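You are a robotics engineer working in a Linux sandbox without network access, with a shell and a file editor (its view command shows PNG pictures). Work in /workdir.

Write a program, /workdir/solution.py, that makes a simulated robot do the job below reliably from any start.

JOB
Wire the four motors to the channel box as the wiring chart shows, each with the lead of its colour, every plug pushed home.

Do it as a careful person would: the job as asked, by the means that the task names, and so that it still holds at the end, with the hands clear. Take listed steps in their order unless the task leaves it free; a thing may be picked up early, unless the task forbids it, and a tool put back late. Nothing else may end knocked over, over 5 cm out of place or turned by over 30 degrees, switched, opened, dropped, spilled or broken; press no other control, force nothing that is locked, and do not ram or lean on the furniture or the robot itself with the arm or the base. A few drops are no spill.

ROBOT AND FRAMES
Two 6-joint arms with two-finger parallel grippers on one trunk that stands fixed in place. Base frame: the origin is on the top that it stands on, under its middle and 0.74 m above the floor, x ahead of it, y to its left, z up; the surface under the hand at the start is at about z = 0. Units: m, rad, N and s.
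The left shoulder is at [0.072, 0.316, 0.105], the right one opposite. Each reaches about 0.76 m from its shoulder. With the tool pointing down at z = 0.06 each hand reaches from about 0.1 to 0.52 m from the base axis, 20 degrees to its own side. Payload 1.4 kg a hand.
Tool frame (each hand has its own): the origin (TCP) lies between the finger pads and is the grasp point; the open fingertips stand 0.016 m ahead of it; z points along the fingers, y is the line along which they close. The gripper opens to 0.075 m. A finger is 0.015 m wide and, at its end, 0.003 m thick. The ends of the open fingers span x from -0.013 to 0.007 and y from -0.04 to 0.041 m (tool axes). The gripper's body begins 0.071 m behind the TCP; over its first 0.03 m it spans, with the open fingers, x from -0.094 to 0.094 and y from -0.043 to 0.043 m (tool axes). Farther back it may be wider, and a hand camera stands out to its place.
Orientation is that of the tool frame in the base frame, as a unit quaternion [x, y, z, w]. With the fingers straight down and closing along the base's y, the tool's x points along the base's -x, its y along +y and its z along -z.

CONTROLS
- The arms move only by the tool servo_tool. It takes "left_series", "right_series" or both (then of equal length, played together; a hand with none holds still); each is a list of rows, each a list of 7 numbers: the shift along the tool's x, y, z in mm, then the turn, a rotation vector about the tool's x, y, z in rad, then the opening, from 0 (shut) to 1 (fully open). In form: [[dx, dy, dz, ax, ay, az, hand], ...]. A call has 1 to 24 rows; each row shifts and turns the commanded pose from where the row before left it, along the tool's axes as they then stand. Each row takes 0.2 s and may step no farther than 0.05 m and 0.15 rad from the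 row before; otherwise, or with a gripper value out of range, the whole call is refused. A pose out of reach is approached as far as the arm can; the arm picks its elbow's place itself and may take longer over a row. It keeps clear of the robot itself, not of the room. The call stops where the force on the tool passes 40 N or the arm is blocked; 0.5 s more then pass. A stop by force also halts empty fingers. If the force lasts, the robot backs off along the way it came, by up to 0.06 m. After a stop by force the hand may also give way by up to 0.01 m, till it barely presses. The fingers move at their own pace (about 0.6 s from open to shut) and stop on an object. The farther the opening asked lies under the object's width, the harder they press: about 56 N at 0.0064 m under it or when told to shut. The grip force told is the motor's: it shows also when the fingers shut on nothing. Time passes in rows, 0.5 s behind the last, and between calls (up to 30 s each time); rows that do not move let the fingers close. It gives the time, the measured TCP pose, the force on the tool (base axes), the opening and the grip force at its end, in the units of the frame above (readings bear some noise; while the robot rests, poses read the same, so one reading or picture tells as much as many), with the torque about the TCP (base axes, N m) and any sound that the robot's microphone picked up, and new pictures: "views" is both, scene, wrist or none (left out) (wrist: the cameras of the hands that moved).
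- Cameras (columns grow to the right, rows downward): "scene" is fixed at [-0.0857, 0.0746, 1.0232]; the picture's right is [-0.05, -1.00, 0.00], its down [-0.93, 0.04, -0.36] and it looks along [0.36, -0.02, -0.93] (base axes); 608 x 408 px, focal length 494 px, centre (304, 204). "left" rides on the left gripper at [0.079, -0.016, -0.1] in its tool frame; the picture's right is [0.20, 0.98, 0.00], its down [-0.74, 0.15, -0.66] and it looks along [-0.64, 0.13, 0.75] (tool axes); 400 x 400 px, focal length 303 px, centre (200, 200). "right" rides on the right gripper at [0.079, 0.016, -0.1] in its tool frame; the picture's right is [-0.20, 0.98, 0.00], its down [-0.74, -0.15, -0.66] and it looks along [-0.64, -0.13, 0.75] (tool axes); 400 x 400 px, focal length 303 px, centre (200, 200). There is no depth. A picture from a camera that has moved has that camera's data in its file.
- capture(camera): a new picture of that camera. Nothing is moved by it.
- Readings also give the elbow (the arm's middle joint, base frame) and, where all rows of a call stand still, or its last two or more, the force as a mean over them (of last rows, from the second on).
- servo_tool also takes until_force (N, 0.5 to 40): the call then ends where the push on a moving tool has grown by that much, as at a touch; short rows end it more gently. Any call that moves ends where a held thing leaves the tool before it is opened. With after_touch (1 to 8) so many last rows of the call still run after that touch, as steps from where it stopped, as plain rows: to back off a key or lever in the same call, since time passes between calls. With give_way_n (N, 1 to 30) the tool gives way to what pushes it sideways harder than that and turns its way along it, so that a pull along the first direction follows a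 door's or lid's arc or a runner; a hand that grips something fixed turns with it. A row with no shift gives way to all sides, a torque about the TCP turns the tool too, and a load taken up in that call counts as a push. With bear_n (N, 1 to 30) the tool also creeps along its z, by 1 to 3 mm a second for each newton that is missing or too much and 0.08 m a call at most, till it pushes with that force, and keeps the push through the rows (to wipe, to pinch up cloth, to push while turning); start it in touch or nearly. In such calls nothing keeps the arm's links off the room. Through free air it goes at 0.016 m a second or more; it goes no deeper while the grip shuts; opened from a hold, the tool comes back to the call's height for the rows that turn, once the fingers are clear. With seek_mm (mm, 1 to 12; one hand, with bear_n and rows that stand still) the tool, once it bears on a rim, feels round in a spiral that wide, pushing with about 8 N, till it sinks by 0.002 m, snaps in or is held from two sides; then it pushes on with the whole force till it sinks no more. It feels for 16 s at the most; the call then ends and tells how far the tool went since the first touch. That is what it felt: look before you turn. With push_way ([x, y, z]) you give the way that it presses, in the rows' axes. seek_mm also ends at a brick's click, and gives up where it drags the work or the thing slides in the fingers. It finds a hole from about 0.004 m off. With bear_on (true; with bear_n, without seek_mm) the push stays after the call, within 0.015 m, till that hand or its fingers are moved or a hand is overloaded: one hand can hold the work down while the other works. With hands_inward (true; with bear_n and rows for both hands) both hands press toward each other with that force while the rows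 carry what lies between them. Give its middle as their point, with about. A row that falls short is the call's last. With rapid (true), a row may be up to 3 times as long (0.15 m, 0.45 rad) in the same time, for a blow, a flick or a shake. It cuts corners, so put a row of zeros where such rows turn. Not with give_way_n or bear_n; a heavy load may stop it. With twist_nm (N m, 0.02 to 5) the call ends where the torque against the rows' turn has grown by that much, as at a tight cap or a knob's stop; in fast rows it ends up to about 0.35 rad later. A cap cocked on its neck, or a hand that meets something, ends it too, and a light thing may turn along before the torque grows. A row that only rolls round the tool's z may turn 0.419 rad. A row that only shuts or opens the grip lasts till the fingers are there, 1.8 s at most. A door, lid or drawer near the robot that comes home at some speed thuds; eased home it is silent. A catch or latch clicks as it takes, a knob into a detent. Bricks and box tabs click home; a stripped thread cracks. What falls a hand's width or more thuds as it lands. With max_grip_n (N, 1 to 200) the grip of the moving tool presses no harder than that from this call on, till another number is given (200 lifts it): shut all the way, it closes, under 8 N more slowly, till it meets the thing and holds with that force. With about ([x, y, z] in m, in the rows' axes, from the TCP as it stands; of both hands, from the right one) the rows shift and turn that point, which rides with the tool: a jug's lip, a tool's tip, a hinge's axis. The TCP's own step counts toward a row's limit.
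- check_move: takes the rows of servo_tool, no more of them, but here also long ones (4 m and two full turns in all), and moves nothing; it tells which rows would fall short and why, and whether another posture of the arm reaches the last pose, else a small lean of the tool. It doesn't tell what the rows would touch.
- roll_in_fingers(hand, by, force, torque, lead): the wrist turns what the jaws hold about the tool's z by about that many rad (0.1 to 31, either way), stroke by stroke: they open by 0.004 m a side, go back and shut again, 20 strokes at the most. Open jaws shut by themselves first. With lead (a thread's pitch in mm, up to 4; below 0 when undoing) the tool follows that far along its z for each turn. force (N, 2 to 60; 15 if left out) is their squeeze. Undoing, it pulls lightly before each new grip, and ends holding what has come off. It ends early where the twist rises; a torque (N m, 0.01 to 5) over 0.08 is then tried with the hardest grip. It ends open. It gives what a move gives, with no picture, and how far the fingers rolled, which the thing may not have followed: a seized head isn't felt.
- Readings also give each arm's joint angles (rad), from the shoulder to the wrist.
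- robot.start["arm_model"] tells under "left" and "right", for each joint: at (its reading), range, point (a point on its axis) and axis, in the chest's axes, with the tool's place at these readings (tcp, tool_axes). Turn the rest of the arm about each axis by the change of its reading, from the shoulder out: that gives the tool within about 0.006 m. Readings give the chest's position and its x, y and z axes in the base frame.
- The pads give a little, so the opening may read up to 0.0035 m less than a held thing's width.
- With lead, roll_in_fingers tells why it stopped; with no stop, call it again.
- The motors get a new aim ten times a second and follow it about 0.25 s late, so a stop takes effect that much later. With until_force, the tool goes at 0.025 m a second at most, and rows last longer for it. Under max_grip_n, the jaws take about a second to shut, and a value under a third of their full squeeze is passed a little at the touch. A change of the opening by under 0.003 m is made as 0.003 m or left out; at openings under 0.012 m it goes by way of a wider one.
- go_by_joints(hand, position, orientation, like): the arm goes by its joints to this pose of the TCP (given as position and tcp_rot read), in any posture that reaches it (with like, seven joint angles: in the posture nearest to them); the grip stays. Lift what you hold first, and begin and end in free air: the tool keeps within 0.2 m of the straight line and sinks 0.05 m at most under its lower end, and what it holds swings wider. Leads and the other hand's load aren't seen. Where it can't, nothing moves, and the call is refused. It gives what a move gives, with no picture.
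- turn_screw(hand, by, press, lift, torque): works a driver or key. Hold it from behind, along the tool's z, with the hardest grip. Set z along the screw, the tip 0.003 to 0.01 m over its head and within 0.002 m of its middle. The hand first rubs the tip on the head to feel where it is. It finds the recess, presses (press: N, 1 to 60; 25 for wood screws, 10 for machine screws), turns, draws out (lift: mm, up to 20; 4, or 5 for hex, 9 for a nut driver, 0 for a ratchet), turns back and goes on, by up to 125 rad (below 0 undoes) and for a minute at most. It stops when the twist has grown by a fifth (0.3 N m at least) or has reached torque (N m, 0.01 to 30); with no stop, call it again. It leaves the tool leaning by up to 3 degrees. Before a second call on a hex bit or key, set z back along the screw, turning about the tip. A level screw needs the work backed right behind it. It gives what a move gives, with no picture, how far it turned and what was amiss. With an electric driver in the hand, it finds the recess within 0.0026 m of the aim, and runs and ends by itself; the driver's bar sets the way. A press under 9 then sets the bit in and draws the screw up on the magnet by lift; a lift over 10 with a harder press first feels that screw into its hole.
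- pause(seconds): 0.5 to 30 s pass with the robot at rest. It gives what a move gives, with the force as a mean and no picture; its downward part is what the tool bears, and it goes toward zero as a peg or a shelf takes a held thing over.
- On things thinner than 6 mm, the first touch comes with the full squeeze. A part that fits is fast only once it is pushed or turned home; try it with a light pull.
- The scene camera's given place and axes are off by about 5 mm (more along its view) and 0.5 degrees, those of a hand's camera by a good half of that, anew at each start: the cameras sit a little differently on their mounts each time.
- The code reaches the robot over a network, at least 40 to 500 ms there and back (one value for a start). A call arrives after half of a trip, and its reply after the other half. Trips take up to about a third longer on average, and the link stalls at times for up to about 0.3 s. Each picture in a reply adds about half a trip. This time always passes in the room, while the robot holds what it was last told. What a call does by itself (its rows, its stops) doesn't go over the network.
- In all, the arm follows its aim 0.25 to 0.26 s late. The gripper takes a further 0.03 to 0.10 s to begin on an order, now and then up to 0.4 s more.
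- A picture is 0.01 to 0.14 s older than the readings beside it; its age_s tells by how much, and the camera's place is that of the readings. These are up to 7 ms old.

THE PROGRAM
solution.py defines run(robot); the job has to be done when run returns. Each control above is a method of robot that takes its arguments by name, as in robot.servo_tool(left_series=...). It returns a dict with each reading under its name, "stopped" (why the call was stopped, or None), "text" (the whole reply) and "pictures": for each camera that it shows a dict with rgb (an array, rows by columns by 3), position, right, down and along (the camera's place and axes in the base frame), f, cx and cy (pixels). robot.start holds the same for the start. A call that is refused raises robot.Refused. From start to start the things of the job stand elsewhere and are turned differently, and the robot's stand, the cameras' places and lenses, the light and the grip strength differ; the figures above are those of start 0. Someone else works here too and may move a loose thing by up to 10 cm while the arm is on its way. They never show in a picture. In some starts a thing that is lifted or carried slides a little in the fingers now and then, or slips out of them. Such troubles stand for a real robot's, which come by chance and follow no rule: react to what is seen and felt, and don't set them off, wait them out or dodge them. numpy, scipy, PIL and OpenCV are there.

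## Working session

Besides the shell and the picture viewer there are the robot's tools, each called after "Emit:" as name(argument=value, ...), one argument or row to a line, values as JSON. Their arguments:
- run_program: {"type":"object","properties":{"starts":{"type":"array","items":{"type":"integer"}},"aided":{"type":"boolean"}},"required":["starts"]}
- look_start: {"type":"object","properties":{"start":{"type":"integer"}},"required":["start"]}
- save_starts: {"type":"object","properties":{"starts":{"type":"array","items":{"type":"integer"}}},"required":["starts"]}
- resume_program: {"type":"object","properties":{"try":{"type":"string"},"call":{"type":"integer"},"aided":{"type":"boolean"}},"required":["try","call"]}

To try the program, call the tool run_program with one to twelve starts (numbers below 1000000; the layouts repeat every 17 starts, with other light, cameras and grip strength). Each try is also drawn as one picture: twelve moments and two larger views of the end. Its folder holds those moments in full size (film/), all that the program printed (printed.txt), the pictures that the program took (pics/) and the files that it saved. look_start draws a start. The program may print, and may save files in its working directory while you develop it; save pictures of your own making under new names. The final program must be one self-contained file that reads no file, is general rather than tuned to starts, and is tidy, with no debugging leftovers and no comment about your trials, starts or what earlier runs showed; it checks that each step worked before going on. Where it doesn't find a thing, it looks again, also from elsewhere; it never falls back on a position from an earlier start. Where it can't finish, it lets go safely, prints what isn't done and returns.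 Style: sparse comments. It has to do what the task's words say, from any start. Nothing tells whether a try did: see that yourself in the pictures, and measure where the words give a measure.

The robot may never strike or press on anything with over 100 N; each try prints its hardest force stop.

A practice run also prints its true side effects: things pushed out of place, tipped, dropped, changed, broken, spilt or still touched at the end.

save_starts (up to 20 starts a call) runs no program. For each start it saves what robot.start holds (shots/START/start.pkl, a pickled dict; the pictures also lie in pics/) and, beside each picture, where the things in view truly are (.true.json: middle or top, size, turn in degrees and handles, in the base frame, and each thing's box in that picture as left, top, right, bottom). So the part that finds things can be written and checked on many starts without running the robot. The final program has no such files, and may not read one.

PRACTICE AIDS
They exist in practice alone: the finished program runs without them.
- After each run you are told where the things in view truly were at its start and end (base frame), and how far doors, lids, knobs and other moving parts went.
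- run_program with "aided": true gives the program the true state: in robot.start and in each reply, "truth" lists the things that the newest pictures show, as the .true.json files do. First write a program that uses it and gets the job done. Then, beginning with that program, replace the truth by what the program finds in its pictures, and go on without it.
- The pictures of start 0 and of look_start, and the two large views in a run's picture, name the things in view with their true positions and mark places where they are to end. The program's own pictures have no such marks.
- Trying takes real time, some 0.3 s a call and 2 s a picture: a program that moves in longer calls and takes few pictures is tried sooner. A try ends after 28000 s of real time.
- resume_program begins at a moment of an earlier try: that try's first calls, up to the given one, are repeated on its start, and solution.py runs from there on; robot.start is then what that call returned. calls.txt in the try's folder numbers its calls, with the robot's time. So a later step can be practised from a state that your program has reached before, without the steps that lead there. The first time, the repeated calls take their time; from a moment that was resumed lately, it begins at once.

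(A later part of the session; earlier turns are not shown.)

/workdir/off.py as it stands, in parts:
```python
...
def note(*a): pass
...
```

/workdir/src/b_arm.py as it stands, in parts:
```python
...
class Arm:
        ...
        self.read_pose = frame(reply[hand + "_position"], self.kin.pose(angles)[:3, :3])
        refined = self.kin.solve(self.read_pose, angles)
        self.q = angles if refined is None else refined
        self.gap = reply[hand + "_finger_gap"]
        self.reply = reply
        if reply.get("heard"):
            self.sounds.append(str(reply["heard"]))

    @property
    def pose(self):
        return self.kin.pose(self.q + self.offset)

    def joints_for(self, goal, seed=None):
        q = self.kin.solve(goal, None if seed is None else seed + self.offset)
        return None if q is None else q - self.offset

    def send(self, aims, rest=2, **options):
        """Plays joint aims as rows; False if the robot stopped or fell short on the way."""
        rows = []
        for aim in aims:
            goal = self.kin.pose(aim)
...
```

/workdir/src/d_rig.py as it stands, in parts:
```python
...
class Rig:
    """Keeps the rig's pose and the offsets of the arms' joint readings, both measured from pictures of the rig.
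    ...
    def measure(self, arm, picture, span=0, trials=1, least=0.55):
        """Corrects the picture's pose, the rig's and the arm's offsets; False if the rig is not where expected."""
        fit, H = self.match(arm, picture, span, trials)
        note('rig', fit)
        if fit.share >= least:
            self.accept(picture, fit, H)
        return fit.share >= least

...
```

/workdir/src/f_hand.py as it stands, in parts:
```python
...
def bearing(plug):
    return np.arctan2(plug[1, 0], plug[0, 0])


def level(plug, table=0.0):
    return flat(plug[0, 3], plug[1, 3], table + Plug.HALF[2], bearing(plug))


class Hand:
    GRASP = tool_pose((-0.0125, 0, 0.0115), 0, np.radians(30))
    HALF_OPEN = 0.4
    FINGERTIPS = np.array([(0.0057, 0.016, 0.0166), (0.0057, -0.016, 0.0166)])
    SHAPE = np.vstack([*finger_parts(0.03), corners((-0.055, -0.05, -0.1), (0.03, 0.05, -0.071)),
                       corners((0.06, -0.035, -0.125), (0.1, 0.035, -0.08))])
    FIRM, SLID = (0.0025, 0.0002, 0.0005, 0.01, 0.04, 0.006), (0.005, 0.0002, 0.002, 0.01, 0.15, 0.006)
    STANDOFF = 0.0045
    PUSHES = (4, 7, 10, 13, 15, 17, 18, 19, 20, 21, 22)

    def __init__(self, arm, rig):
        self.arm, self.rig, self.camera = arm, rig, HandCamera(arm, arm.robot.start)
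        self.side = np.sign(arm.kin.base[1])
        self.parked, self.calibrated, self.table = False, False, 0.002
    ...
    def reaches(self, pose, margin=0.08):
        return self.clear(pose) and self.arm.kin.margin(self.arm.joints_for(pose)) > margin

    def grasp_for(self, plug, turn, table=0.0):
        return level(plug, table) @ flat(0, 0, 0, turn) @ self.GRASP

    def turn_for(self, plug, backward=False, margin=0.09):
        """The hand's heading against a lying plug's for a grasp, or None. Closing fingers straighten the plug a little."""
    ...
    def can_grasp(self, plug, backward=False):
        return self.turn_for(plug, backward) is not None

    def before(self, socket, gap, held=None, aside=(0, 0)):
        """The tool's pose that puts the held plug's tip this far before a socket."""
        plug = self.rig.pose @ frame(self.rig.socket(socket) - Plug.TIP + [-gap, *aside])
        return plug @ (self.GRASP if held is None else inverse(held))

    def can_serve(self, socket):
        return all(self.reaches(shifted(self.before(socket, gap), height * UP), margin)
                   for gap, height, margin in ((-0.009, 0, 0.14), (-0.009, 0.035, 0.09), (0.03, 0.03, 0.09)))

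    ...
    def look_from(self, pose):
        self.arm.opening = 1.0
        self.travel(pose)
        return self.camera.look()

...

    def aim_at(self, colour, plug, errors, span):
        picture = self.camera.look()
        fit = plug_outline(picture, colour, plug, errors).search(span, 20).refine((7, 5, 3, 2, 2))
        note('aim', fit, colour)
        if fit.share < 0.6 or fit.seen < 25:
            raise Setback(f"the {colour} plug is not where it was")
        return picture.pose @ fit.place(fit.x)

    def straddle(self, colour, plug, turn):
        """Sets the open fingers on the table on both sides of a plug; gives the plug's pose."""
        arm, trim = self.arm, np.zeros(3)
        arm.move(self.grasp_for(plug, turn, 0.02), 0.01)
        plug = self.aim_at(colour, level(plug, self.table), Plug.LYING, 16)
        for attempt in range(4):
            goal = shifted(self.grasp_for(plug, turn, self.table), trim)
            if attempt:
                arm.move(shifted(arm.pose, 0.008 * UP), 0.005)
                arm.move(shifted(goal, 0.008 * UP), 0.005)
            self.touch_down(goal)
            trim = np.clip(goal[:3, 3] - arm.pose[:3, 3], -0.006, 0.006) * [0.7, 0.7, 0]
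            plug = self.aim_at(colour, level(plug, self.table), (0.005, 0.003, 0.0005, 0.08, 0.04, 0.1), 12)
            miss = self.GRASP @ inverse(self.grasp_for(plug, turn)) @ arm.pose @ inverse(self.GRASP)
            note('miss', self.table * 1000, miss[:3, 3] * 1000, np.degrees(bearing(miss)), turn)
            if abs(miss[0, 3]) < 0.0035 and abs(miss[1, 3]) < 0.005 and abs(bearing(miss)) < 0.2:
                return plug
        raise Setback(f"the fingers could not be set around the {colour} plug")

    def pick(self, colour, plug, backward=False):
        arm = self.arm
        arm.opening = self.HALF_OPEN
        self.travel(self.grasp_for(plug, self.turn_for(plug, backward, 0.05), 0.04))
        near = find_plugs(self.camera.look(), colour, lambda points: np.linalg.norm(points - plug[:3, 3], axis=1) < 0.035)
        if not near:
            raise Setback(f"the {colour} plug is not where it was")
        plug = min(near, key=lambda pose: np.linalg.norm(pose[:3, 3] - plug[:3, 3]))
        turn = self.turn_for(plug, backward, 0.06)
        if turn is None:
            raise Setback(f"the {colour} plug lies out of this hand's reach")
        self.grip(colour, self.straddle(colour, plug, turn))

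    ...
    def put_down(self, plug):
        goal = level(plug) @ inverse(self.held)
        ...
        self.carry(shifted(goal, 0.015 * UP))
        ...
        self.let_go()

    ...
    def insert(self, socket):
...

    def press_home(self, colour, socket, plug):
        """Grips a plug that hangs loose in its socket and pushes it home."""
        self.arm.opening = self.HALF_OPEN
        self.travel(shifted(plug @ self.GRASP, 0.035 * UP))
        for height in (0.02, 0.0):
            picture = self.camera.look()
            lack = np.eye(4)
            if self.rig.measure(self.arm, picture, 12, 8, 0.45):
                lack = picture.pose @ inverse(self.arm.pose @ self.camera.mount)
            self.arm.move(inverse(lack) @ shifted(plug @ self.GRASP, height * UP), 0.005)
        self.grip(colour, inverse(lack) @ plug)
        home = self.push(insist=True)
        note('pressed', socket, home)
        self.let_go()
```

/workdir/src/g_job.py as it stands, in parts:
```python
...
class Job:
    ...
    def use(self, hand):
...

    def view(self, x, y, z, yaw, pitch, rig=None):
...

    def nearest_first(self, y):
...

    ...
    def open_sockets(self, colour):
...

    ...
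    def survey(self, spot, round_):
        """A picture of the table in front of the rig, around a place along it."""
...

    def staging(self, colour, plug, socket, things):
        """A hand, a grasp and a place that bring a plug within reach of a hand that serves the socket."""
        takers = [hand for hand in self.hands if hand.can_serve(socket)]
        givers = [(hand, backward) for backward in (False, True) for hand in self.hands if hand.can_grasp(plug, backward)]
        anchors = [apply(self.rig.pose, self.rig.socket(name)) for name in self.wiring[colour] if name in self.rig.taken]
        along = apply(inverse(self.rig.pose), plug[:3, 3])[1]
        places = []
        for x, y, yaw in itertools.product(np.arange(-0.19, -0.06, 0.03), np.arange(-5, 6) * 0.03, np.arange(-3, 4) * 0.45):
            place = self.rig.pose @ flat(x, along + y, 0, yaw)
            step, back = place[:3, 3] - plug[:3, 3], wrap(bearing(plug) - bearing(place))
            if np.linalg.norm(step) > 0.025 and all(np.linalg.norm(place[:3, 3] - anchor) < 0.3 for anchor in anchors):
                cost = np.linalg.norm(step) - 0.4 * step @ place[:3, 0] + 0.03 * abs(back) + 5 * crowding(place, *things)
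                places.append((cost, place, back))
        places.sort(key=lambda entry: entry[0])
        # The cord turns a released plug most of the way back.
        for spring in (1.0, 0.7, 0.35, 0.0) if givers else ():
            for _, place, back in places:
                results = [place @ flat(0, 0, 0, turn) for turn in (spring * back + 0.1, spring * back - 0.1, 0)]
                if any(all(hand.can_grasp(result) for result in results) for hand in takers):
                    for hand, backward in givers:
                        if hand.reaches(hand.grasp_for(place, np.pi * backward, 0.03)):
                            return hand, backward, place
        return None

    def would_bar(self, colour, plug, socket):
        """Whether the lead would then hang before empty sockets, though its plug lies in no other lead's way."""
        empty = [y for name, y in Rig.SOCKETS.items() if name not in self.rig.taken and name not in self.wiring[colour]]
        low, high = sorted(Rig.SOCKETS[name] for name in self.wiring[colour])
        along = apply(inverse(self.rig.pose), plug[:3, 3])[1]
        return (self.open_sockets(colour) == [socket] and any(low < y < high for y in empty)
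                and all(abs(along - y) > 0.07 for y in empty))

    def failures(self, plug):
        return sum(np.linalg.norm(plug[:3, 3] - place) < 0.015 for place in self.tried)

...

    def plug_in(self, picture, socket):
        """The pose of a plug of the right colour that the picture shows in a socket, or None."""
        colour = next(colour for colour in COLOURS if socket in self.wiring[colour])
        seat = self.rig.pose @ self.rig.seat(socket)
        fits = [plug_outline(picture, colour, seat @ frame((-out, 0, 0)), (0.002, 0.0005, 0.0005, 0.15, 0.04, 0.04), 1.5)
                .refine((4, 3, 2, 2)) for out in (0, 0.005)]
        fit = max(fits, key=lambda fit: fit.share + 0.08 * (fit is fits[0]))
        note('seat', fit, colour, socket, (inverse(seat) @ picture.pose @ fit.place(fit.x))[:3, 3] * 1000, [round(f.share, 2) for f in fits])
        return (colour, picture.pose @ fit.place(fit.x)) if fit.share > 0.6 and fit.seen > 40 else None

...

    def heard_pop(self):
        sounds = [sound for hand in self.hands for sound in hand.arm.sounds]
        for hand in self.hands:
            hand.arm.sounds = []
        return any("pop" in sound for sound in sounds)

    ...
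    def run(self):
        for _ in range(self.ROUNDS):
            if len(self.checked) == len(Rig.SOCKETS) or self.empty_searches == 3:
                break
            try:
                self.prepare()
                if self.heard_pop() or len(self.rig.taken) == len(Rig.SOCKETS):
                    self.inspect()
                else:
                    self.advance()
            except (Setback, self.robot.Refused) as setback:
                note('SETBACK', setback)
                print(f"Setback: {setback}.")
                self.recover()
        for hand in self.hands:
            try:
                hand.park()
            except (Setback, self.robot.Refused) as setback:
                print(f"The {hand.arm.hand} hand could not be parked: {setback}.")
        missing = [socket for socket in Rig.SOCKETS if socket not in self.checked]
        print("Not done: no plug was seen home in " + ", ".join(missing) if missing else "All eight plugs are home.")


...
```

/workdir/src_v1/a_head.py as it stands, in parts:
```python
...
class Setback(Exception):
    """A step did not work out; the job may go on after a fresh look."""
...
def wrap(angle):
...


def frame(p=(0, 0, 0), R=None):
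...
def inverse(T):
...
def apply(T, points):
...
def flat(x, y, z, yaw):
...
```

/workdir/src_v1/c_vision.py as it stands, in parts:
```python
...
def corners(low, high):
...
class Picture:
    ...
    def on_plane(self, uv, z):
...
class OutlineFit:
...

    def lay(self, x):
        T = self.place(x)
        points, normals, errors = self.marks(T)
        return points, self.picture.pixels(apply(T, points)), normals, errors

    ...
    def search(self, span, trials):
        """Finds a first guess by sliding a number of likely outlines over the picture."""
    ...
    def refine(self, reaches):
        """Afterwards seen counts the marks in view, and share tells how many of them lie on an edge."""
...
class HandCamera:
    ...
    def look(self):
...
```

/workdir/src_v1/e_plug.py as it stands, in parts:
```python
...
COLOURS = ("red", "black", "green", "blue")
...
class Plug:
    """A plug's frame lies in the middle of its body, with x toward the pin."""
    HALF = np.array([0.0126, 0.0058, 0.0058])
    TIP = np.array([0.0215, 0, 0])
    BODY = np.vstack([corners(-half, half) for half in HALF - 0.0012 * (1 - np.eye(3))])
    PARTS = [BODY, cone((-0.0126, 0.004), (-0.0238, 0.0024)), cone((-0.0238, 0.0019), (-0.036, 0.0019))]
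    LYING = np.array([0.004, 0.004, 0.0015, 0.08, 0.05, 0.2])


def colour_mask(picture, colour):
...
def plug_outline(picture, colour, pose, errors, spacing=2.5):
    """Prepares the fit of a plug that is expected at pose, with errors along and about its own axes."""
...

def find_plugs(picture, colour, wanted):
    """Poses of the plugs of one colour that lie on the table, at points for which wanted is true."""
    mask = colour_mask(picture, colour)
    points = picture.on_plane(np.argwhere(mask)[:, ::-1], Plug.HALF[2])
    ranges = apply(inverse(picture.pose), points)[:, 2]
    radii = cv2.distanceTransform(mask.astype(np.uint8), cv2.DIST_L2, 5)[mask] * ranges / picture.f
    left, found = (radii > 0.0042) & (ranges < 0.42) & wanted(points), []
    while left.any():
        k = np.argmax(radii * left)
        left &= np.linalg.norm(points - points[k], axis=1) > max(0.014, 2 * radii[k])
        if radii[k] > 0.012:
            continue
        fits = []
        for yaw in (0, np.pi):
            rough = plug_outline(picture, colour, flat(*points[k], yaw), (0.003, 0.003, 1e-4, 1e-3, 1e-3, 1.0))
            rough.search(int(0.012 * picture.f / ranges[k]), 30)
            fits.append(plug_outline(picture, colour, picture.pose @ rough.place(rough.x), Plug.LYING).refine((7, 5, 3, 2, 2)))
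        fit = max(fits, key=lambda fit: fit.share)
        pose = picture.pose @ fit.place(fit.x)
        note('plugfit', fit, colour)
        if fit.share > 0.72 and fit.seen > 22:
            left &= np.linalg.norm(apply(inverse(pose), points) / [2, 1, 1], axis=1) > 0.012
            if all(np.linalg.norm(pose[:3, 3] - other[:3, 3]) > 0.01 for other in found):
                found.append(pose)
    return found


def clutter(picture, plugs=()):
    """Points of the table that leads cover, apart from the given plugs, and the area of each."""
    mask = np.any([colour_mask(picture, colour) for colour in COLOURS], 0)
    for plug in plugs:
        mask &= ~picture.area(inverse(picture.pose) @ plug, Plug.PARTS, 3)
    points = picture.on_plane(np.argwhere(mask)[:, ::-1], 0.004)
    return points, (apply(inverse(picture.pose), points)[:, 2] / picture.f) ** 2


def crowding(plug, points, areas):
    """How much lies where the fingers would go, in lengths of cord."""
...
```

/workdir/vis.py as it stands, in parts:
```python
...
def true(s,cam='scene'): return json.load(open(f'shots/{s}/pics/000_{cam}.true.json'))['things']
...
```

```bash
cd /workdir && cat > ed.py <<'E'
def sub(path,old,new,count=1):
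    path='/workdir/src/'+path; s=open(path).read(); assert old in s,(path,old); open(path,'w').write(s.replace(old,new,count))
def between(path,start,end,new):
    path='/workdir/src/'+path; s=open(path).read(); i=s.index(start); j=s.index(end,i+1) if end else len(s); open(path,'w').write(s[:i]+new+s[j:])
E
python - <<'E'
from ed import *
P='e_plug.py'
sub(P,"LYING = np.array([0.004, 0.004, 0.0015, 0.08, 0.05, 0.2])","LYING = (0.004, 0.004, 0.002, 0.15, 0.07, 0.2)")
between(P,"def find_plugs","def clutter",'''def fit_lying(picture, colour, poses, span):
    """The best fit of a lying plug near one of the poses, either way round."""
    fits = [plug_outline(picture, colour, pose @ flat(0, 0, 0, turn), Plug.LYING).search(span, 12).refine((5, 3, 2, 2))
            for pose in poses for turn in (0, np.pi)]
    return max(fits, key=lambda fit: fit.share)


def find_plugs(picture, colour, wanted):
    """Poses of the plugs of one colour that lie on the table, at points for which wanted is true."""
    mask = colour_mask(picture, colour)
    points = picture.on_plane(np.argwhere(mask)[:, ::-1], Plug.HALF[2])
    ranges = apply(inverse(picture.pose), points)[:, 2]
    radii = cv2.distanceTransform(mask.astype(np.uint8), cv2.DIST_L2, 5)[mask] * ranges / picture.f
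    left, found = (radii > 0.0042) & (ranges < 0.42) & wanted(points), []
    while left.any():
        k = np.argmax(radii * left)
        left &= np.linalg.norm(points - points[k], axis=1) > max(0.014, 2 * radii[k])
        if radii[k] > 0.012:
            continue
        span = int(0.012 * picture.f / ranges[k])
        rough = [plug_outline(picture, colour, flat(*points[k], yaw), (0.003, 0.003, 1e-4, 1e-3, 1e-3, 1.0)).search(span, 30)
                 for yaw in (0, np.pi)]
        fit = fit_lying(picture, colour, [fit.pose for fit in rough], span // 2)
        note('plugfit', fit, colour)
        if fit.share > 0.72 and fit.seen > 22:
            left &= np.linalg.norm(apply(inverse(fit.pose), points) / [2, 1, 1], axis=1) > 0.012
            if all(np.linalg.norm(fit.pose[:3, 3] - other[:3, 3]) > 0.01 for other in found):
                found.append(fit.pose)
    return found


''')
sub('c_vision.py',"""    def lay(self, x):""","""    @property
    def pose(self):
        return self.picture.pose @ self.place(self.x)

    def lay(self, x):""")
H='f_hand.py'
sub(H,"""corners((-0.055, -0.05, -0.1), (0.03, 0.05, -0.071)),
                       corners((0.06, -0.035, -0.125), (0.1, 0.035, -0.08))])""","""corners((-0.055, -0.058, -0.1), (0.03, 0.058, -0.071)),
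                       corners((0.06, -0.035, -0.125), (0.1, 0.035, -0.08)), (0.11, 0, -0.13)])""")
between(H,"    def aim_at","    def straddle",'''    def aim_at(self, colour, plug, errors, span):
        """Measures a lying plug anew, within the given errors unless it clearly lies otherwise."""
        picture = self.camera.look()
        fit, loose = (plug_outline(picture, colour, plug, spread).search(span, 20).refine((7, 5, 3, 2, 2))
                      for spread in (errors, Plug.LYING))
        fit = loose if loose.share > fit.share + 0.12 else fit
        note('aim', fit, colour, fit is loose)
        if fit.share < 0.6 or fit.seen < 25:
            raise Setback(f"the {colour} plug is not where it was")
        return fit.pose

''')
sub(H,"plug = self.aim_at(colour, level(plug, self.table), Plug.LYING, 16)","plug = self.aim_at(colour, level(plug, self.table), (0.004, 0.004, 0.001, 0.08, 0.05, 0.15), 16)")
between(H,"        near = find_plugs(","        turn = self.turn_for(plug, backward, 0.06)",'''        fit = fit_lying(self.camera.look(), colour, [level(plug)], 30)
        note('plugfit', fit, colour)
        if fit.share < 0.65 or fit.seen < 30:
            raise Setback(f"the {colour} plug is not where it was")
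        plug = fit.pose
''')
J='g_job.py'
between(J,"    def staging","    def would_bar",'''    def staging(self, colour, plug, socket, things):
        """A hand, a grasp and a place that bring a plug within reach of a hand that serves the socket."""
        takers = [hand for hand in self.hands if hand.can_serve(socket)]
        givers = [(hand, backward) for backward in (False, True) for hand in self.hands if hand.can_grasp(plug, backward)]
        givers.sort(key=lambda giver: self.failures(plug, giver))
        anchors = [apply(self.rig.pose, self.rig.socket(name)) for name in self.wiring[colour] if name in self.rig.taken]
        along = apply(inverse(self.rig.pose), plug[:3, 3])[1]
        places = []
        for x, y, yaw in itertools.product(np.arange(-0.19, -0.06, 0.03), np.arange(-5, 6) * 0.03, np.arange(-4, 5) * 0.45):
            place = self.rig.pose @ flat(x, along + y, 0, yaw)
            step, back = place[:3, 3] - plug[:3, 3], wrap(bearing(plug) - bearing(place))
            if (np.linalg.norm(step) > 0.025 and abs(back) < 1.8
                    and all(np.linalg.norm(place[:3, 3] - anchor) < 0.3 for anchor in anchors)):
                cost = np.linalg.norm(step) - 0.4 * step @ place[:3, 0] + 0.04 * abs(yaw) + 5 * crowding(place, *things)
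                places.append((cost, place, back))
        places.sort(key=lambda entry: entry[0])
        # The cord turns a released plug most of the way back.
        for spring, (hand, backward) in itertools.product((0.7, 0.35, 0.0), givers):
            for _, place, back in places:
                results = [place @ flat(0, 0, 0, turn) for turn in (spring * back + 0.1, spring * back - 0.1, 0)]
                if (all(hand.reaches(hand.grasp_for(place, np.pi * backward, height)) for height in (0.04, 0))
                        and any(all(taker.can_grasp(result) for result in results) for taker in takers)):
                    return hand, backward, place
        return None

''')
between(J,"    def failures","    def plug_in",'''    def failures(self, plug, grasp=None):
        """How often a plug was gone for in vain where it lies, in all or with one grasp."""
        return sum(np.linalg.norm(plug[:3, 3] - place) < 0.015 and grasp in (None, used) for place, used in self.tried)

    def moves(self, picture):
        """What could be done with the plugs in a picture, the most promising first; without a hand, it is a relay."""
        found = []
        for colour in COLOURS:
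            sockets = sorted(self.open_sockets(colour), key=Rig.SOCKETS.get)
            for plug in find_plugs(picture, colour, self.on_table) if sockets else []:
                things = clutter(picture, [plug])
                for order, socket in enumerate(sockets):
                    cost = (40 * min(crowding(plug, *things), 0.03) + 0.02 * order - 4 * plug[0, 3]
                            + 0.4 * self.would_bar(colour, plug, socket) + self.failures(plug))
                    hands = [hand for hand in self.hands if hand.can_serve(socket) and hand.can_grasp(plug)]
                    note('option', colour, socket, plug[:3, 3] * 1000, np.degrees(bearing(plug)), crowding(plug, *things) * 1000, [h.arm.hand for h in hands], cost)
                    for hand in hands:
                        stretch = abs(hand.arm.kin.base[1] - hand.before(socket, 0)[1, 3])
                        found.append((cost + 0.05 * stretch + 0.5 * self.failures(plug, (hand, False)),
                                      colour, plug, socket, hand, things))
                    found.append((cost + (0.8 if hands else 0.1), colour, plug, socket, None, things))
        return [entry[1:] for entry in sorted(found, key=lambda entry: entry[0])]

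    def advance(self):
        """Finds a loose plug and puts it into its socket, or else nearer to the hand that can."""
        for round_, spot in itertools.product(range(2), list(self.spots)):
            picture = self.survey(spot, round_)
            for colour, plug, socket, hand, things in self.moves(picture) if picture else []:
                move = (hand, False, None) if hand else self.staging(colour, plug, socket, things)
                if not move:
                    continue
                hand, backward, place = move
                self.spots.insert(0, self.spots.pop(self.spots.index(spot)))
                self.tried.append((plug[:3, 3], (hand, backward)))
                note('do', colour, socket, hand.arm.hand, plug[:2, 3] * 1000, np.degrees(bearing(plug)), *([] if place is None else [backward, 'to', place[:2, 3] * 1000, np.degrees(bearing(place))]))
                self.use(hand).pick(colour, plug, backward)
                return hand.insert(socket) if place is None else hand.put_down(place)
        self.empty_searches += 1
        self.rig.lost = True
        raise Setback("no loose plug was found within reach")

''')
between(J,"    def plug_in","    def heard_pop",'''    def colour_for(self, socket):
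        return next(colour for colour in COLOURS if socket in self.wiring[colour])

    def protrusion(self, picture, socket):
        """How far the plug of the right colour stands out from its seat; None if the picture shows none there."""
        seat = self.rig.pose @ self.rig.seat(socket)
        home, loose = (plug_outline(picture, self.colour_for(socket), seat @ frame((-out, 0, 0)),
                                    (0.002, 0.0005, 0.0005, 0.15, 0.04, 0.04), 1.5).refine((4, 3, 2, 2)) for out in (0, 0.005))
        fit = loose if loose.share > home.share + 0.08 else home
        note('seat', fit, socket, (inverse(seat) @ fit.pose)[:3, 3] * 1000, home.share, loose.share)
        return -(inverse(seat) @ fit.pose)[0, 3] if fit.share > 0.6 and fit.seen > 40 else None

    def inspect(self):
        """Looks whether each plug that was put in is still home; one that hangs loose is pushed again."""
        outs = {}
        for (x, aside, yaw, pitch), y in itertools.product(
                ((-0.05, 0, 0, 12), (-0.07, 0.05, -30, 20), (-0.07, -0.05, 30, 20), (-0.09, 0.02, 0, 30)), (0.167, 0, -0.167)):
            near = [socket for socket in self.rig.taken - self.home(outs) if abs(Rig.SOCKETS[socket] - y) < 0.07]
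            pose = self.view(x, y + aside, 0.1, yaw, pitch)
            hand = next((hand for hand in self.nearest_first(pose[1, 3]) if hand.reaches(pose)), None)
            if not near or not hand:
                continue
            picture = self.use(hand).look_from(pose)
            rig_view = copy.copy(picture)
            if self.rig.measure(hand.arm, rig_view, 12, 10, 0.5):
                picture.pose = rig_view.pose
                found = {socket: self.protrusion(picture, socket) for socket in near}
                outs.update({socket: out for socket, out in found.items() if out is not None})
        note('inspect', self.rig.taken - set(outs), set(outs) - self.home(outs))
        self.rig.taken, self.checked = set(outs), self.home(outs)
        for socket in self.rig.taken - self.checked:
            plug = self.rig.pose @ self.rig.seat(socket) @ frame((-outs[socket], 0, 0))
            self.use(self.nearest_first(plug[1, 3])[0]).press_home(self.colour_for(socket), plug)

    @staticmethod
    def home(outs):
        return {socket for socket, out in outs.items() if out < 0.002}

''')
sub(H,"def press_home(self, colour, socket, plug):","def press_home(self, colour, plug):")
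sub(H,"note('pressed', socket, home)","note('pressed', colour, home)")
sub(J,"""        missing = [socket for socket in Rig.SOCKETS if socket not in self.checked]
        print("Not done: no plug was seen home in " + ", ".join(missing) if missing else "All eight plugs are home.")""",
"""        empty = [socket for socket in Rig.SOCKETS if socket not in self.rig.taken]
        unsure = [socket for socket in Rig.SOCKETS if socket not in self.checked]
        if empty:
            print("Not done: no plug is in " + ", ".join(empty) + ".")
        elif unsure:
            print("Not done: the plug was not seen home in " + ", ".join(unsure) + ".")
        else:
            print("All eight plugs are home.")""")
E
sh mk.sh; cat > t12.py <<'E'
from off import *
from fv import fits
import sys
for run,idx in (('021_start21',(60,66)),('021_start24',(97,))):
    F=fits(run)
    for i in idx:
        f=F[i]; p=Picture(f['data'],f['pose']); p.free=np.unpackbits(f['free']).reshape(400,400).astype(np.float32)
        t=time.time(); r=find_plugs(p,f['info'][0],lambda P:np.linalg.norm(P-(f['pose']@f['T'])[:3,3],axis=1)<0.035)
        print([(np.round(x[:3,3]*1000,1),round(np.degrees(bearing(x)))) for x in r],time.time()-t)
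E
python t12.py; grep -h " result " runs/021*/out.txt | grep err | awk '{print $4,$9,$10,$11,$12,$13}' | tr -d '[]' | sort -k2,3 | awk '{printf "%s %s %s %.1f %.1f %.1f | ",$2,$3,$1,$4,$5,$6} END{print ""}'
```

```text
[(array([254. , 159.1,   2.2]), 95)] 0.5567309856414795
[] 0.9661247730255127
[(array([280.5, 179.9,   6.1]), 64)] 0.40616631507873535
black left 4 0.1 0.3 0.1 | black left 4 1.1 0.4 -0.6 | black right 4 1.6 0.3 -0.9 | black right RIGHT 0.5 0.3 -0.1 | black right RIGHT 1.1 0.5 -0.6 | black right RIGHT 1.4 0.7 -1.7 | black right RIGHT 1.5 0.5 -0.6 | blue left 1 0.5 0.5 -0.2 | blue left 1 1.2 0.2 0.0 | blue left 1 1.4 0.3 -0.4 | blue left 1 1.9 0.7 -1.0 | blue left LEFT 1.3 0.5 -0.5 | blue left LEFT 1.7 0.6 -0.3 | blue left LEFT 1.7 0.6 -1.9 | blue left LEFT 1.7 0.7 -0.4 | green left 3 -0.1 -0.3 -0.0 | green left 3 0.3 -0.3 0.2 | green left 3 1.1 -0.4 -0.3 | green left FAN -0.6 0.1 -0.2 | green left FAN 1.0 0.5 -0.1 | green left FAN 1.4 0.2 -0.2 | green left FAN 2.1 0.4 -0.3 | green right 3 1.8 1.1 -0.4 | red left 2 0.2 -0.2 0.4 | red left 2 0.5 -0.2 0.0 | red left 2 1.6 -0.4 -0.6 | red right 2 0.3 0.3 0.1 | red right WINCH -0.3 0.1 -0.1 | red right WINCH 0.1 0.1 -0.3 | red right WINCH 0.3 0.4 -0.2 | red right WINCH 0.4 0.3 -0.1 | 
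```

Emit:
run_program(
  starts=[34,35,36,38,39,40,42,43],
)

```text
start 34: the program ran to its end; ended at 593 s after 304 calls; force stops 0; side effects: none; picture: runs/024_start34/film.png
truly, at the start (base frame, m): blue lead middle [0.21, 0.286, 0.01]; blue plug middle [0.198, 0.395, 0.006], turned 18.0 degrees; blue plug middle [0.238, 0.394, 0.006], turned 6.0 degrees; red lead middle [0.278, -0.017, 0.006]; red plug middle [0.26, 0.091, 0.006], turned 23.0 degrees; red plug middle [0.3, 0.091, 0.006], turned 6.0 degrees; green lead middle [0.315, 0.312, 0.01]; green plug middle [0.275, 0.413, 0.006], turned 34.0 degrees; green plug middle [0.314, 0.423, 0.006], turned 21.0 degrees; black lead middle [0.267, -0.091, 0.009]; black plug middle [0.239, 0.016, 0.006], turned 26.0 degrees; black plug middle [0.279, 0.018, 0.006], turned 12.0 degrees; teal club t-shirt middle [0.319, -0.431, 0.032], its own corners (two of the hem, then the upper outer ends) [[0.315, -0.352, 0.001], [0.323, -0.424, 0.001], [0.221, -0.48, 0.001], [0.396, -0.376, 0.001]], the middle of its top edge [0.297, -0.515, 0.005], 20% lying open; motor test rig middle [0.441, 0.091, 0.045], turned -91.0 degrees; wiring chart middle [0.601, 0.108, 0.133], turned -90.0 degrees
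truly, at the end (base frame, m): blue lead middle [0.28, 0.194, 0.021]; blue plug middle [0.389, 0.222, 0.028], turned 146.0 degrees; blue plug middle [0.387, 0.152, 0.028], turned 56.0 degrees; red lead middle [0.302, 0.011, 0.021]; red plug middle [0.386, 0.112, 0.028], turned 17.0 degrees; red plug middle [0.381, -0.113, 0.028], turned 7.0 degrees; green lead middle [0.294, 0.186, 0.017]; green plug middle [0.39, 0.297, 0.028], turned -90.0 degrees; green plug middle [0.385, 0.072, 0.028], turned 23.0 degrees; black lead middle [0.275, -0.005, 0.02]; black plug middle [0.384, 0.032, 0.028], turned -5.0 degrees; black plug middle [0.383, -0.038, 0.028], turned 49.0 degrees; teal club t-shirt middle [0.319, -0.431, 0.032], its own corners (two of the hem, then the upper outer ends) [[0.315, -0.352, 0.001], [0.323, -0.424, 0.001], [0.221, -0.48, 0.001], [0.396, -0.376, 0.001]], the middle of its top edge [0.297, -0.515, 0.005], 20% lying open; motor test rig middle [0.441, 0.091, 0.045], turned -91.0 degrees
All eight plugs are home.

start 35: the program ran to its end; ended at 563 s after 309 calls; force stops 0; side effects: none; picture: runs/024_start35/film.png
truly, at the start (base frame, m): blue lead middle [0.217, 0.251, 0.01]; blue plug middle [0.201, 0.36, 0.006], turned 20.0 degrees; blue plug middle [0.241, 0.36, 0.006], turned 8.0 degrees; red lead middle [0.289, -0.161, 0.01]; red plug middle [0.256, -0.057, 0.006], turned 29.0 degrees; red plug middle [0.296, -0.05, 0.006], turned 17.0 degrees; green lead middle [0.282, 0.194, 0.01]; green plug middle [0.269, 0.303, 0.006], turned 19.0 degrees; green plug middle [0.309, 0.302, 0.006], turned 6.0 degrees; black lead middle [0.181, -0.068, 0.01]; black plug middle [0.188, 0.041, 0.006], turned 8.0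 degrees; black plug middle [0.227, 0.033, 0.006], turned -4.0 degrees; teal club t-shirt middle [0.319, -0.481, 0.032], its own corners (two of the hem, then the upper outer ends) [[0.315, -0.402, 0.001], [0.323, -0.474, 0.001], [0.221, -0.53, 0.001], [0.396, -0.426, 0.001]], the middle of its top edge [0.297, -0.565, 0.005], 20% lying open; motor test rig middle [0.445, 0.05, 0.045], turned -90.0 degrees; wiring chart middle [0.603, 0.094, 0.133], turned -90.0 degrees
truly, at the end (base frame, m): blue lead middle [0.282, 0.147, 0.022]; blue plug middle [0.39, 0.18, 0.028], turned 134.0 degrees; blue plug middle [0.39, 0.11, 0.028], turned -63.0 degrees; red lead middle [0.297, -0.043, 0.016]; red plug middle [0.39, 0.07, 0.028], turned -61.0 degrees; red plug middle [0.39, -0.155, 0.028], turned 76.0 degrees; green lead middle [0.297, 0.142, 0.019]; green plug middle [0.39, 0.255, 0.028], turned 104.0 degrees; green plug middle [0.39, 0.03, 0.028], turned 93.0 degrees; black lead middle [0.282, -0.046, 0.021]; black plug middle [0.39, -0.01, 0.028], turned 36.0 degrees; black plug middle [0.39, -0.08, 0.028], turned 61.0 degrees; teal club t-shirt middle [0.319, -0.481, 0.032], its own corners (two of the hem, then the upper outer ends) [[0.315, -0.402, 0.001], [0.323, -0.474, 0.001], [0.221, -0.53, 0.001], [0.396, -0.426, 0.001]], the middle of its top edge [0.297, -0.565, 0.005], 20% lying open; motor test rig middle [0.446, 0.05, 0.045], turned -90.0 degrees
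All eight plugs are home.

start 36: the program ran to its end; ended at 502 s after 287 calls; force stops 0; side effects: none; picture: runs/024_start36/film.png
truly, at the start (base frame, m): blue lead middle [0.205, 0.268, 0.01]; blue plug middle [0.196, 0.378, 0.006], turned 17.0 degrees; blue plug middle [0.236, 0.375, 0.006], turned 4.0 degrees; red lead middle [0.275, -0.039, 0.01]; red plug middle [0.259, 0.07, 0.006], turned 20.0 degrees; red plug middle [0.299, 0.07, 0.006], turned 8.0 degrees; green lead middle [0.313, 0.263, 0.01]; green plug middle [0.287, 0.369, 0.006], turned 25.0 degrees; green plug middle [0.327, 0.373, 0.006], turned 13.0 degrees; black lead middle [0.226, -0.112, 0.01]; black plug middle [0.194, -0.007, 0.006], turned 29.0 degrees; black plug middle [0.233, -0.001, 0.006], turned 16.0 degrees; teal club t-shirt middle [0.319, -0.431, 0.032], its own corners (two of the hem, then the upper outer ends) [[0.315, -0.352, 0.001], [0.323, -0.424, 0.001], [0.221, -0.48, 0.001], [0.396, -0.376, 0.001]], the middle of its top edge [0.297, -0.515, 0.005], 20% lying open; motor test rig middle [0.437, 0.104, 0.045], turned -91.0 degrees; wiring chart middle [0.606, 0.058, 0.133], turned -89.0 degrees
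truly, at the end (base frame, m): blue lead middle [0.275, 0.204, 0.021]; blue plug middle [0.384, 0.235, 0.028], turned 85.0 degrees; blue plug middle [0.383, 0.165, 0.028], turned 64.0 degrees; red lead middle [0.287, 0.015, 0.018]; red plug middle [0.382, 0.125, 0.028], turned -44.0 degrees; red plug middle [0.378, -0.1, 0.028], turned -81.0 degrees; green lead middle [0.29, 0.198, 0.019]; green plug middle [0.385, 0.31, 0.028], turned -26.0 degrees; green plug middle [0.381, 0.085, 0.028], turned 5.0 degrees; black lead middle [0.279, 0.001, 0.022]; black plug middle [0.38, -0.025, 0.028], turned 42.0 degrees; black plug middle [0.381, 0.045, 0.028], turned 35.0 degrees; teal club t-shirt middle [0.319, -0.431, 0.032], its own corners (two of the hem, then the upper outer ends) [[0.315, -0.352, 0.001], [0.323, -0.424, 0.001], [0.221, -0.48, 0.001], [0.396, -0.376, 0.001]], the middle of its top edge [0.297, -0.515, 0.005], 20% lying open; motor test rig middle [0.438, 0.104, 0.045], turned -91.0 degrees
All eight plugs are home.

start 38: the program ran to its end; ended at 840 s after 476 calls; force stops 0; side effects: none; picture: runs/024_start38/film.png
truly, at the start (base frame, m): blue lead middle [0.217, 0.401, 0.01]; blue plug middle [0.241, 0.51, 0.006], turned 8.0 degrees; red lead middle [0.32, 0.003, 0.006]; red plug middle [0.248, 0.086, 0.008], turned 34.0 degrees; red plug middle [0.279, 0.105, 0.006], turned -21.0 degrees; green lead middle [0.294, 0.376, 0.01]; green plug middle [0.283, 0.485, 0.006], turned 17.0 degrees; green plug middle [0.323, 0.483, 0.006], turned 5.0 degrees; black lead middle [0.285, 0.076, 0.005]; black plug middle [0.245, 0.179, 0.006], turned -76.0 degrees; black plug middle [0.284, 0.187, 0.006], turned -9.0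 degrees; teal club t-shirt middle [0.319, -0.331, 0.032], its own corners (two of the hem, then the upper outer ends) [[0.315, -0.252, 0.001], [0.323, -0.324, 0.001], [0.221, -0.38, 0.001], [0.396, -0.276, 0.001]], the middle of its top edge [0.297, -0.415, 0.005], 20% lying open; motor test rig middle [0.445, 0.2, 0.045], turned -90.0 degrees; wiring chart middle [0.6, 0.2, 0.133], turned -90.0 degrees
truly, at the end (base frame, m): blue lead middle [0.282, 0.297, 0.021]; blue plug middle [0.39, 0.33, 0.028], turned 83.0 degrees; blue plug middle [0.39, 0.26, 0.028], turned 67.0 degrees; red lead middle [0.322, 0.109, 0.019]; red plug middle [0.39, -0.005, 0.028], turned 60.0 degrees; red plug middle [0.39, 0.22, 0.028], turned 73.0 degrees; green lead middle [0.298, 0.292, 0.019]; green plug middle [0.391, 0.405, 0.028], turned 80.0 degrees; green plug middle [0.39, 0.18, 0.028], turned 137.0 degrees; black lead middle [0.303, 0.145, 0.015]; black plug middle [0.39, 0.14, 0.027], turned 3.0 degrees; black plug middle [0.39, 0.07, 0.028], turned 68.0 degrees; teal club t-shirt middle [0.319, -0.331, 0.032], its own corners (two of the hem, then the upper outer ends) [[0.315, -0.252, 0.001], [0.323, -0.324, 0.001], [0.221, -0.38, 0.001], [0.396, -0.276, 0.001]], the middle of its top edge [0.297, -0.415, 0.005], 20% lying open; motor test rig middle [0.446, 0.2, 0.045], turned -90.0 degrees; wiring chart middle [0.6, 0.2, 0.133], turned -90.0 degrees
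Setback: the red plug did not go into socket 2.
All eight plugs are home.

start 39: the program ran to its end; ended at 2343 s after 1014 calls; force stops 0; side effects: none; picture: runs/024_start39/film.png
truly, at the start (base frame, m): blue lead middle [0.159, 0.289, 0.01]; blue plug middle [0.148, 0.398, 0.006], turned 18.0 degrees; red lead middle [0.228, -0.039, 0.005]; red plug middle [0.209, 0.07, 0.006], turned 20.0 degrees; red plug middle [0.249, 0.07, 0.006], turned 9.0 degrees; green lead middle [0.283, 0.279, 0.01]; black lead middle [0.199, -0.123, 0.009]; black plug middle [0.136, -0.033, 0.006], turned 46.0 degrees; black plug middle [0.173, -0.016, 0.006], turned 50.0 degrees; motor test rig middle [0.388, 0.134, 0.045], turned -89.0 degrees; wiring chart middle [0.55, 0.142, 0.133], turned -90.0 degrees; teal club t-shirt middle [0.269, -0.431, 0.032], its own corners (two of the hem, then the upper outer ends) [[0.265, -0.352, 0.001], [0.273, -0.424, 0.001], [0.171, -0.48, 0.001], [0.346, -0.376, 0.001]], the middle of its top edge [0.247, -0.515, 0.005], 20% lying open
truly, at the end (base frame, m): blue lead middle [0.181, 0.242, 0.013]; blue plug middle [0.148, 0.398, 0.006], turned 27.0 degrees; blue plug middle [0.331, 0.193, 0.028], turned 88.0 degrees; red lead middle [0.249, 0.038, 0.017]; red plug middle [0.332, 0.153, 0.028], turned -5.0 degrees; red plug middle [0.335, -0.072, 0.028], turned -25.0 degrees; green lead middle [0.238, 0.224, 0.018]; green plug middle [0.33, 0.338, 0.028], turned -50.0 degrees; green plug middle [0.332, 0.113, 0.028], turned -57.0 degrees; black lead middle [0.226, 0.027, 0.02]; black plug middle [0.333, 0.073, 0.028], turned 47.0 degrees; black plug middle [0.334, 0.003, 0.028], turned -71.0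 degrees; teal club t-shirt middle [0.269, -0.431, 0.032], its own corners (two of the hem, then the upper outer ends) [[0.265, -0.352, 0.001], [0.273, -0.424, 0.001], [0.171, -0.48, 0.001], [0.346, -0.376, 0.001]], the middle of its top edge [0.247, -0.515, 0.005], 20% lying open; motor test rig middle [0.388, 0.134, 0.045], turned -89.0 degrees; wiring chart middle [0.55, 0.142, 0.133], turned -90.0 degrees
Setback: no free way was found.
Setback: no free way was found.
Setback: no free way was found.
Setback: no free way was found.
Setback: no free way was found.
Setback: no free way was found.
Setback: no free way was found.
Setback: no free way was found.
Setback: no free way was found.
Setback: no free way was found.
Setback: no free way was found.
Setback: no free way was found.
Setback: no free way was found.
Setback: no free way was found.
Setback: no free way was found.
Setback: no free way was found.
Setback: no free way was found.
Setback: no free way was found.
Setback: no free way was found.
Setback: no free way was found.
Setback: no free way was found.
Setback: no free way was found.
Setback: no free way was found.
Setback: no free way was found.
Setback: no free way was found.
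Setback: no free way was found.
Setback: no free way was found.
Setback: no free way was found.
Setback: no free way was found.
Setback: no free way was found.
Setback: no free way was found.
Setback: no free way was found.
Setback: no free way was found.
Not done: no plug is in LEFT.

start 40: the program ran to its end; ended at 592 s after 319 calls; force stops 0; side effects: none; picture: runs/024_start40/film.png
truly, at the start (base frame, m): blue lead middle [0.172, 0.254, 0.01]; blue plug middle [0.209, 0.358, 0.006], turned -8.0 degrees; blue plug middle [0.244, 0.339, 0.006], turned -18.0 degrees; red lead middle [0.275, -0.039, 0.01]; red plug middle [0.259, 0.07, 0.006], turned 20.0 degrees; red plug middle [0.299, 0.07, 0.006], turned 8.0 degrees; green lead middle [0.299, 0.308, 0.01]; green plug middle [0.271, 0.414, 0.006], turned 27.0 degrees; green plug middle [0.31, 0.419, 0.006], turned 14.0 degrees; black lead middle [0.207, -0.031, 0.01]; black plug middle [0.184, 0.076, 0.006], turned 24.0 degrees; black plug middle [0.224, 0.079, 0.006], turned 12.0 degrees; teal club t-shirt middle [0.319, -0.431, 0.032], its own corners (two of the hem, then the upper outer ends) [[0.315, -0.352, 0.001], [0.323, -0.424, 0.001], [0.221, -0.48, 0.001], [0.396, -0.376, 0.001]], the middle of its top edge [0.297, -0.515, 0.005], 20% lying open; motor test rig middle [0.439, 0.133, 0.045], turned -91.0 degrees; wiring chart middle [0.6, 0.1, 0.133], turned -90.0 degrees
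truly, at the end (base frame, m): blue lead middle [0.28, 0.227, 0.03]; blue plug middle [0.385, 0.194, 0.028], turned 46.0 degrees; blue plug middle [0.386, 0.264, 0.028], turned 89.0 degrees; red lead middle [0.325, 0.026, 0.021]; red plug middle [0.384, 0.153, 0.028], turned 61.0 degrees; red plug middle [0.379, -0.071, 0.028], turned -37.0 degrees; green lead middle [0.292, 0.229, 0.018]; green plug middle [0.388, 0.339, 0.028], turned -24.0 degrees; green plug middle [0.383, 0.114, 0.028], turned 85.0 degrees; black lead middle [0.293, -0.005, 0.016]; black plug middle [0.382, 0.074, 0.028], turned 106.0 degrees; black plug middle [0.38, 0.004, 0.028], turned 103.0 degrees; teal club t-shirt middle [0.319, -0.431, 0.032], its own corners (two of the hem, then the upper outer ends) [[0.315, -0.352, 0.001], [0.323, -0.424, 0.001], [0.221, -0.48, 0.001], [0.396, -0.376, 0.001]], the middle of its top edge [0.297, -0.515, 0.005], 20% lying open; motor test rig middle [0.439, 0.133, 0.045], turned -91.0 degrees
Setback: the fingers did not close on the black plug.
All eight plugs are home.

start 42: the program ran to its end; ended at 701 s after 402 calls; force stops 0; side effects: none; picture: runs/024_start42/film.png
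truly, at the start (base frame, m): blue lead middle [0.217, 0.401, 0.01]; blue plug middle [0.202, 0.51, 0.006], turned 20.0 degrees; blue plug middle [0.241, 0.51, 0.006], turned 8.0 degrees; red lead middle [0.274, -0.007, 0.01]; red plug middle [0.254, 0.101, 0.006], turned 23.0 degrees; red plug middle [0.294, 0.102, 0.006], turned 10.0 degrees; green lead middle [0.331, 0.401, 0.01]; green plug middle [0.287, 0.501, 0.006], turned 36.0 degrees; green plug middle [0.325, 0.511, 0.006], turned 23.0 degrees; black lead middle [0.249, 0.081, 0.009]; black plug middle [0.198, 0.179, 0.006], turned 39.0 degrees; black plug middle [0.236, 0.191, 0.006], turned 26.0 degrees; teal club t-shirt middle [0.319, -0.331, 0.032], its own corners (two of the hem, then the upper outer ends) [[0.315, -0.252, 0.001], [0.323, -0.324, 0.001], [0.221, -0.38, 0.001], [0.396, -0.276, 0.001]], the middle of its top edge [0.297, -0.415, 0.005], 20% lying open
truly, at the end (base frame, m): blue lead middle [0.271, 0.323, 0.021]; blue plug middle [0.379, 0.356, 0.028], turned 71.0 degrees; blue plug middle [0.379, 0.286, 0.028], turned 64.0 degrees; red lead middle [0.285, 0.133, 0.016]; red plug middle [0.379, 0.246, 0.028], turned -89.0 degrees; red plug middle [0.379, 0.021, 0.028], turned -51.0 degrees; green lead middle [0.286, 0.317, 0.019]; green plug middle [0.379, 0.431, 0.028], turned 88.0 degrees; green plug middle [0.379, 0.206, 0.028], turned 85.0 degrees; black lead middle [0.272, 0.136, 0.014]; black plug middle [0.379, 0.166, 0.028], turned 8.0 degrees; black plug middle [0.379, 0.096, 0.028], turned -36.0 degrees; teal club t-shirt middle [0.319, -0.331, 0.032], its own corners (two of the hem, then the upper outer ends) [[0.315, -0.252, 0.001], [0.323, -0.324, 0.001],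 [0.221, -0.38, 0.001], [0.396, -0.276, 0.001]], the middle of its top edge [0.297, -0.415, 0.005], 20% lying open; motor test rig middle [0.435, 0.226, 0.045], turned -90.0 degrees
Setback: the arm was stopped.
All eight plugs are home.

start 43: the program ran to its end; ended at 534 s after 305 calls; force stops 0; side effects: none; picture: runs/024_start43/film.png
truly, at the start (base frame, m): blue lead middle [0.219, 0.201, 0.009]; blue plug middle [0.202, 0.31, 0.006], turned 21.0 degrees; blue plug middle [0.242, 0.31, 0.006], turned 13.0 degrees; red lead middle [0.275, -0.139, 0.01]; red plug middle [0.259, -0.03, 0.006], turned 20.0 degrees; red plug middle [0.299, -0.03, 0.006], turned 8.0 degrees; green lead middle [0.253, 0.192, 0.004]; green plug middle [0.291, 0.296, 0.006], turned -59.0 degrees; green plug middle [0.326, 0.277, 0.006], turned -23.0 degrees; black lead middle [0.132, -0.113, 0.01]; black plug middle [0.181, -0.015, 0.006], turned -15.0 degrees; black plug middle [0.214, -0.038, 0.006], turned -28.0 degrees; teal club t-shirt middle [0.319, -0.531, 0.032], its own corners (two of the hem, then the upper outer ends) [[0.315, -0.452, 0.001], [0.323, -0.524, 0.001], [0.221, -0.58, 0.001], [0.396, -0.476, 0.001]], the middle of its top edge [0.297, -0.615, 0.005], 20% lying open; motor test rig middle [0.441, 0.038, 0.045], turned -90.0 degrees; wiring chart middle [0.605, -0.021, 0.133], turned -90.0 degrees
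truly, at the end (base frame, m): blue lead middle [0.276, 0.131, 0.022]; blue plug middle [0.384, 0.167, 0.028], turned 103.0 degrees; blue plug middle [0.385, 0.097, 0.028], turned 60.0 degrees; red lead middle [0.293, -0.056, 0.017]; red plug middle [0.385, 0.057, 0.028], turned 8.0 degrees; red plug middle [0.386, -0.167, 0.028], turned 58.0 degrees; green lead middle [0.292, 0.129, 0.015]; green plug middle [0.384, 0.242, 0.028], turned 165.0 degrees; green plug middle [0.385, 0.018, 0.028], turned 120.0 degrees; black lead middle [0.278, -0.06, 0.021]; black plug middle [0.385, -0.023, 0.028], turned 55.0 degrees; black plug middle [0.386, -0.093, 0.028], turned 64.0 degrees; teal club t-shirt middle [0.319, -0.531, 0.032], its own corners (two of the hem, then the upper outer ends) [[0.315, -0.452, 0.001], [0.323, -0.524, 0.001], [0.221, -0.58, 0.001], [0.396, -0.476, 0.001]], the middle of its top edge [0.297, -0.615, 0.005], 20% lying open; motor test rig middle [0.441, 0.038, 0.045], turned -90.0 degrees; wiring chart middle [0.605, -0.021, 0.133], turned -90.0 degrees
All eight plugs are home.
```

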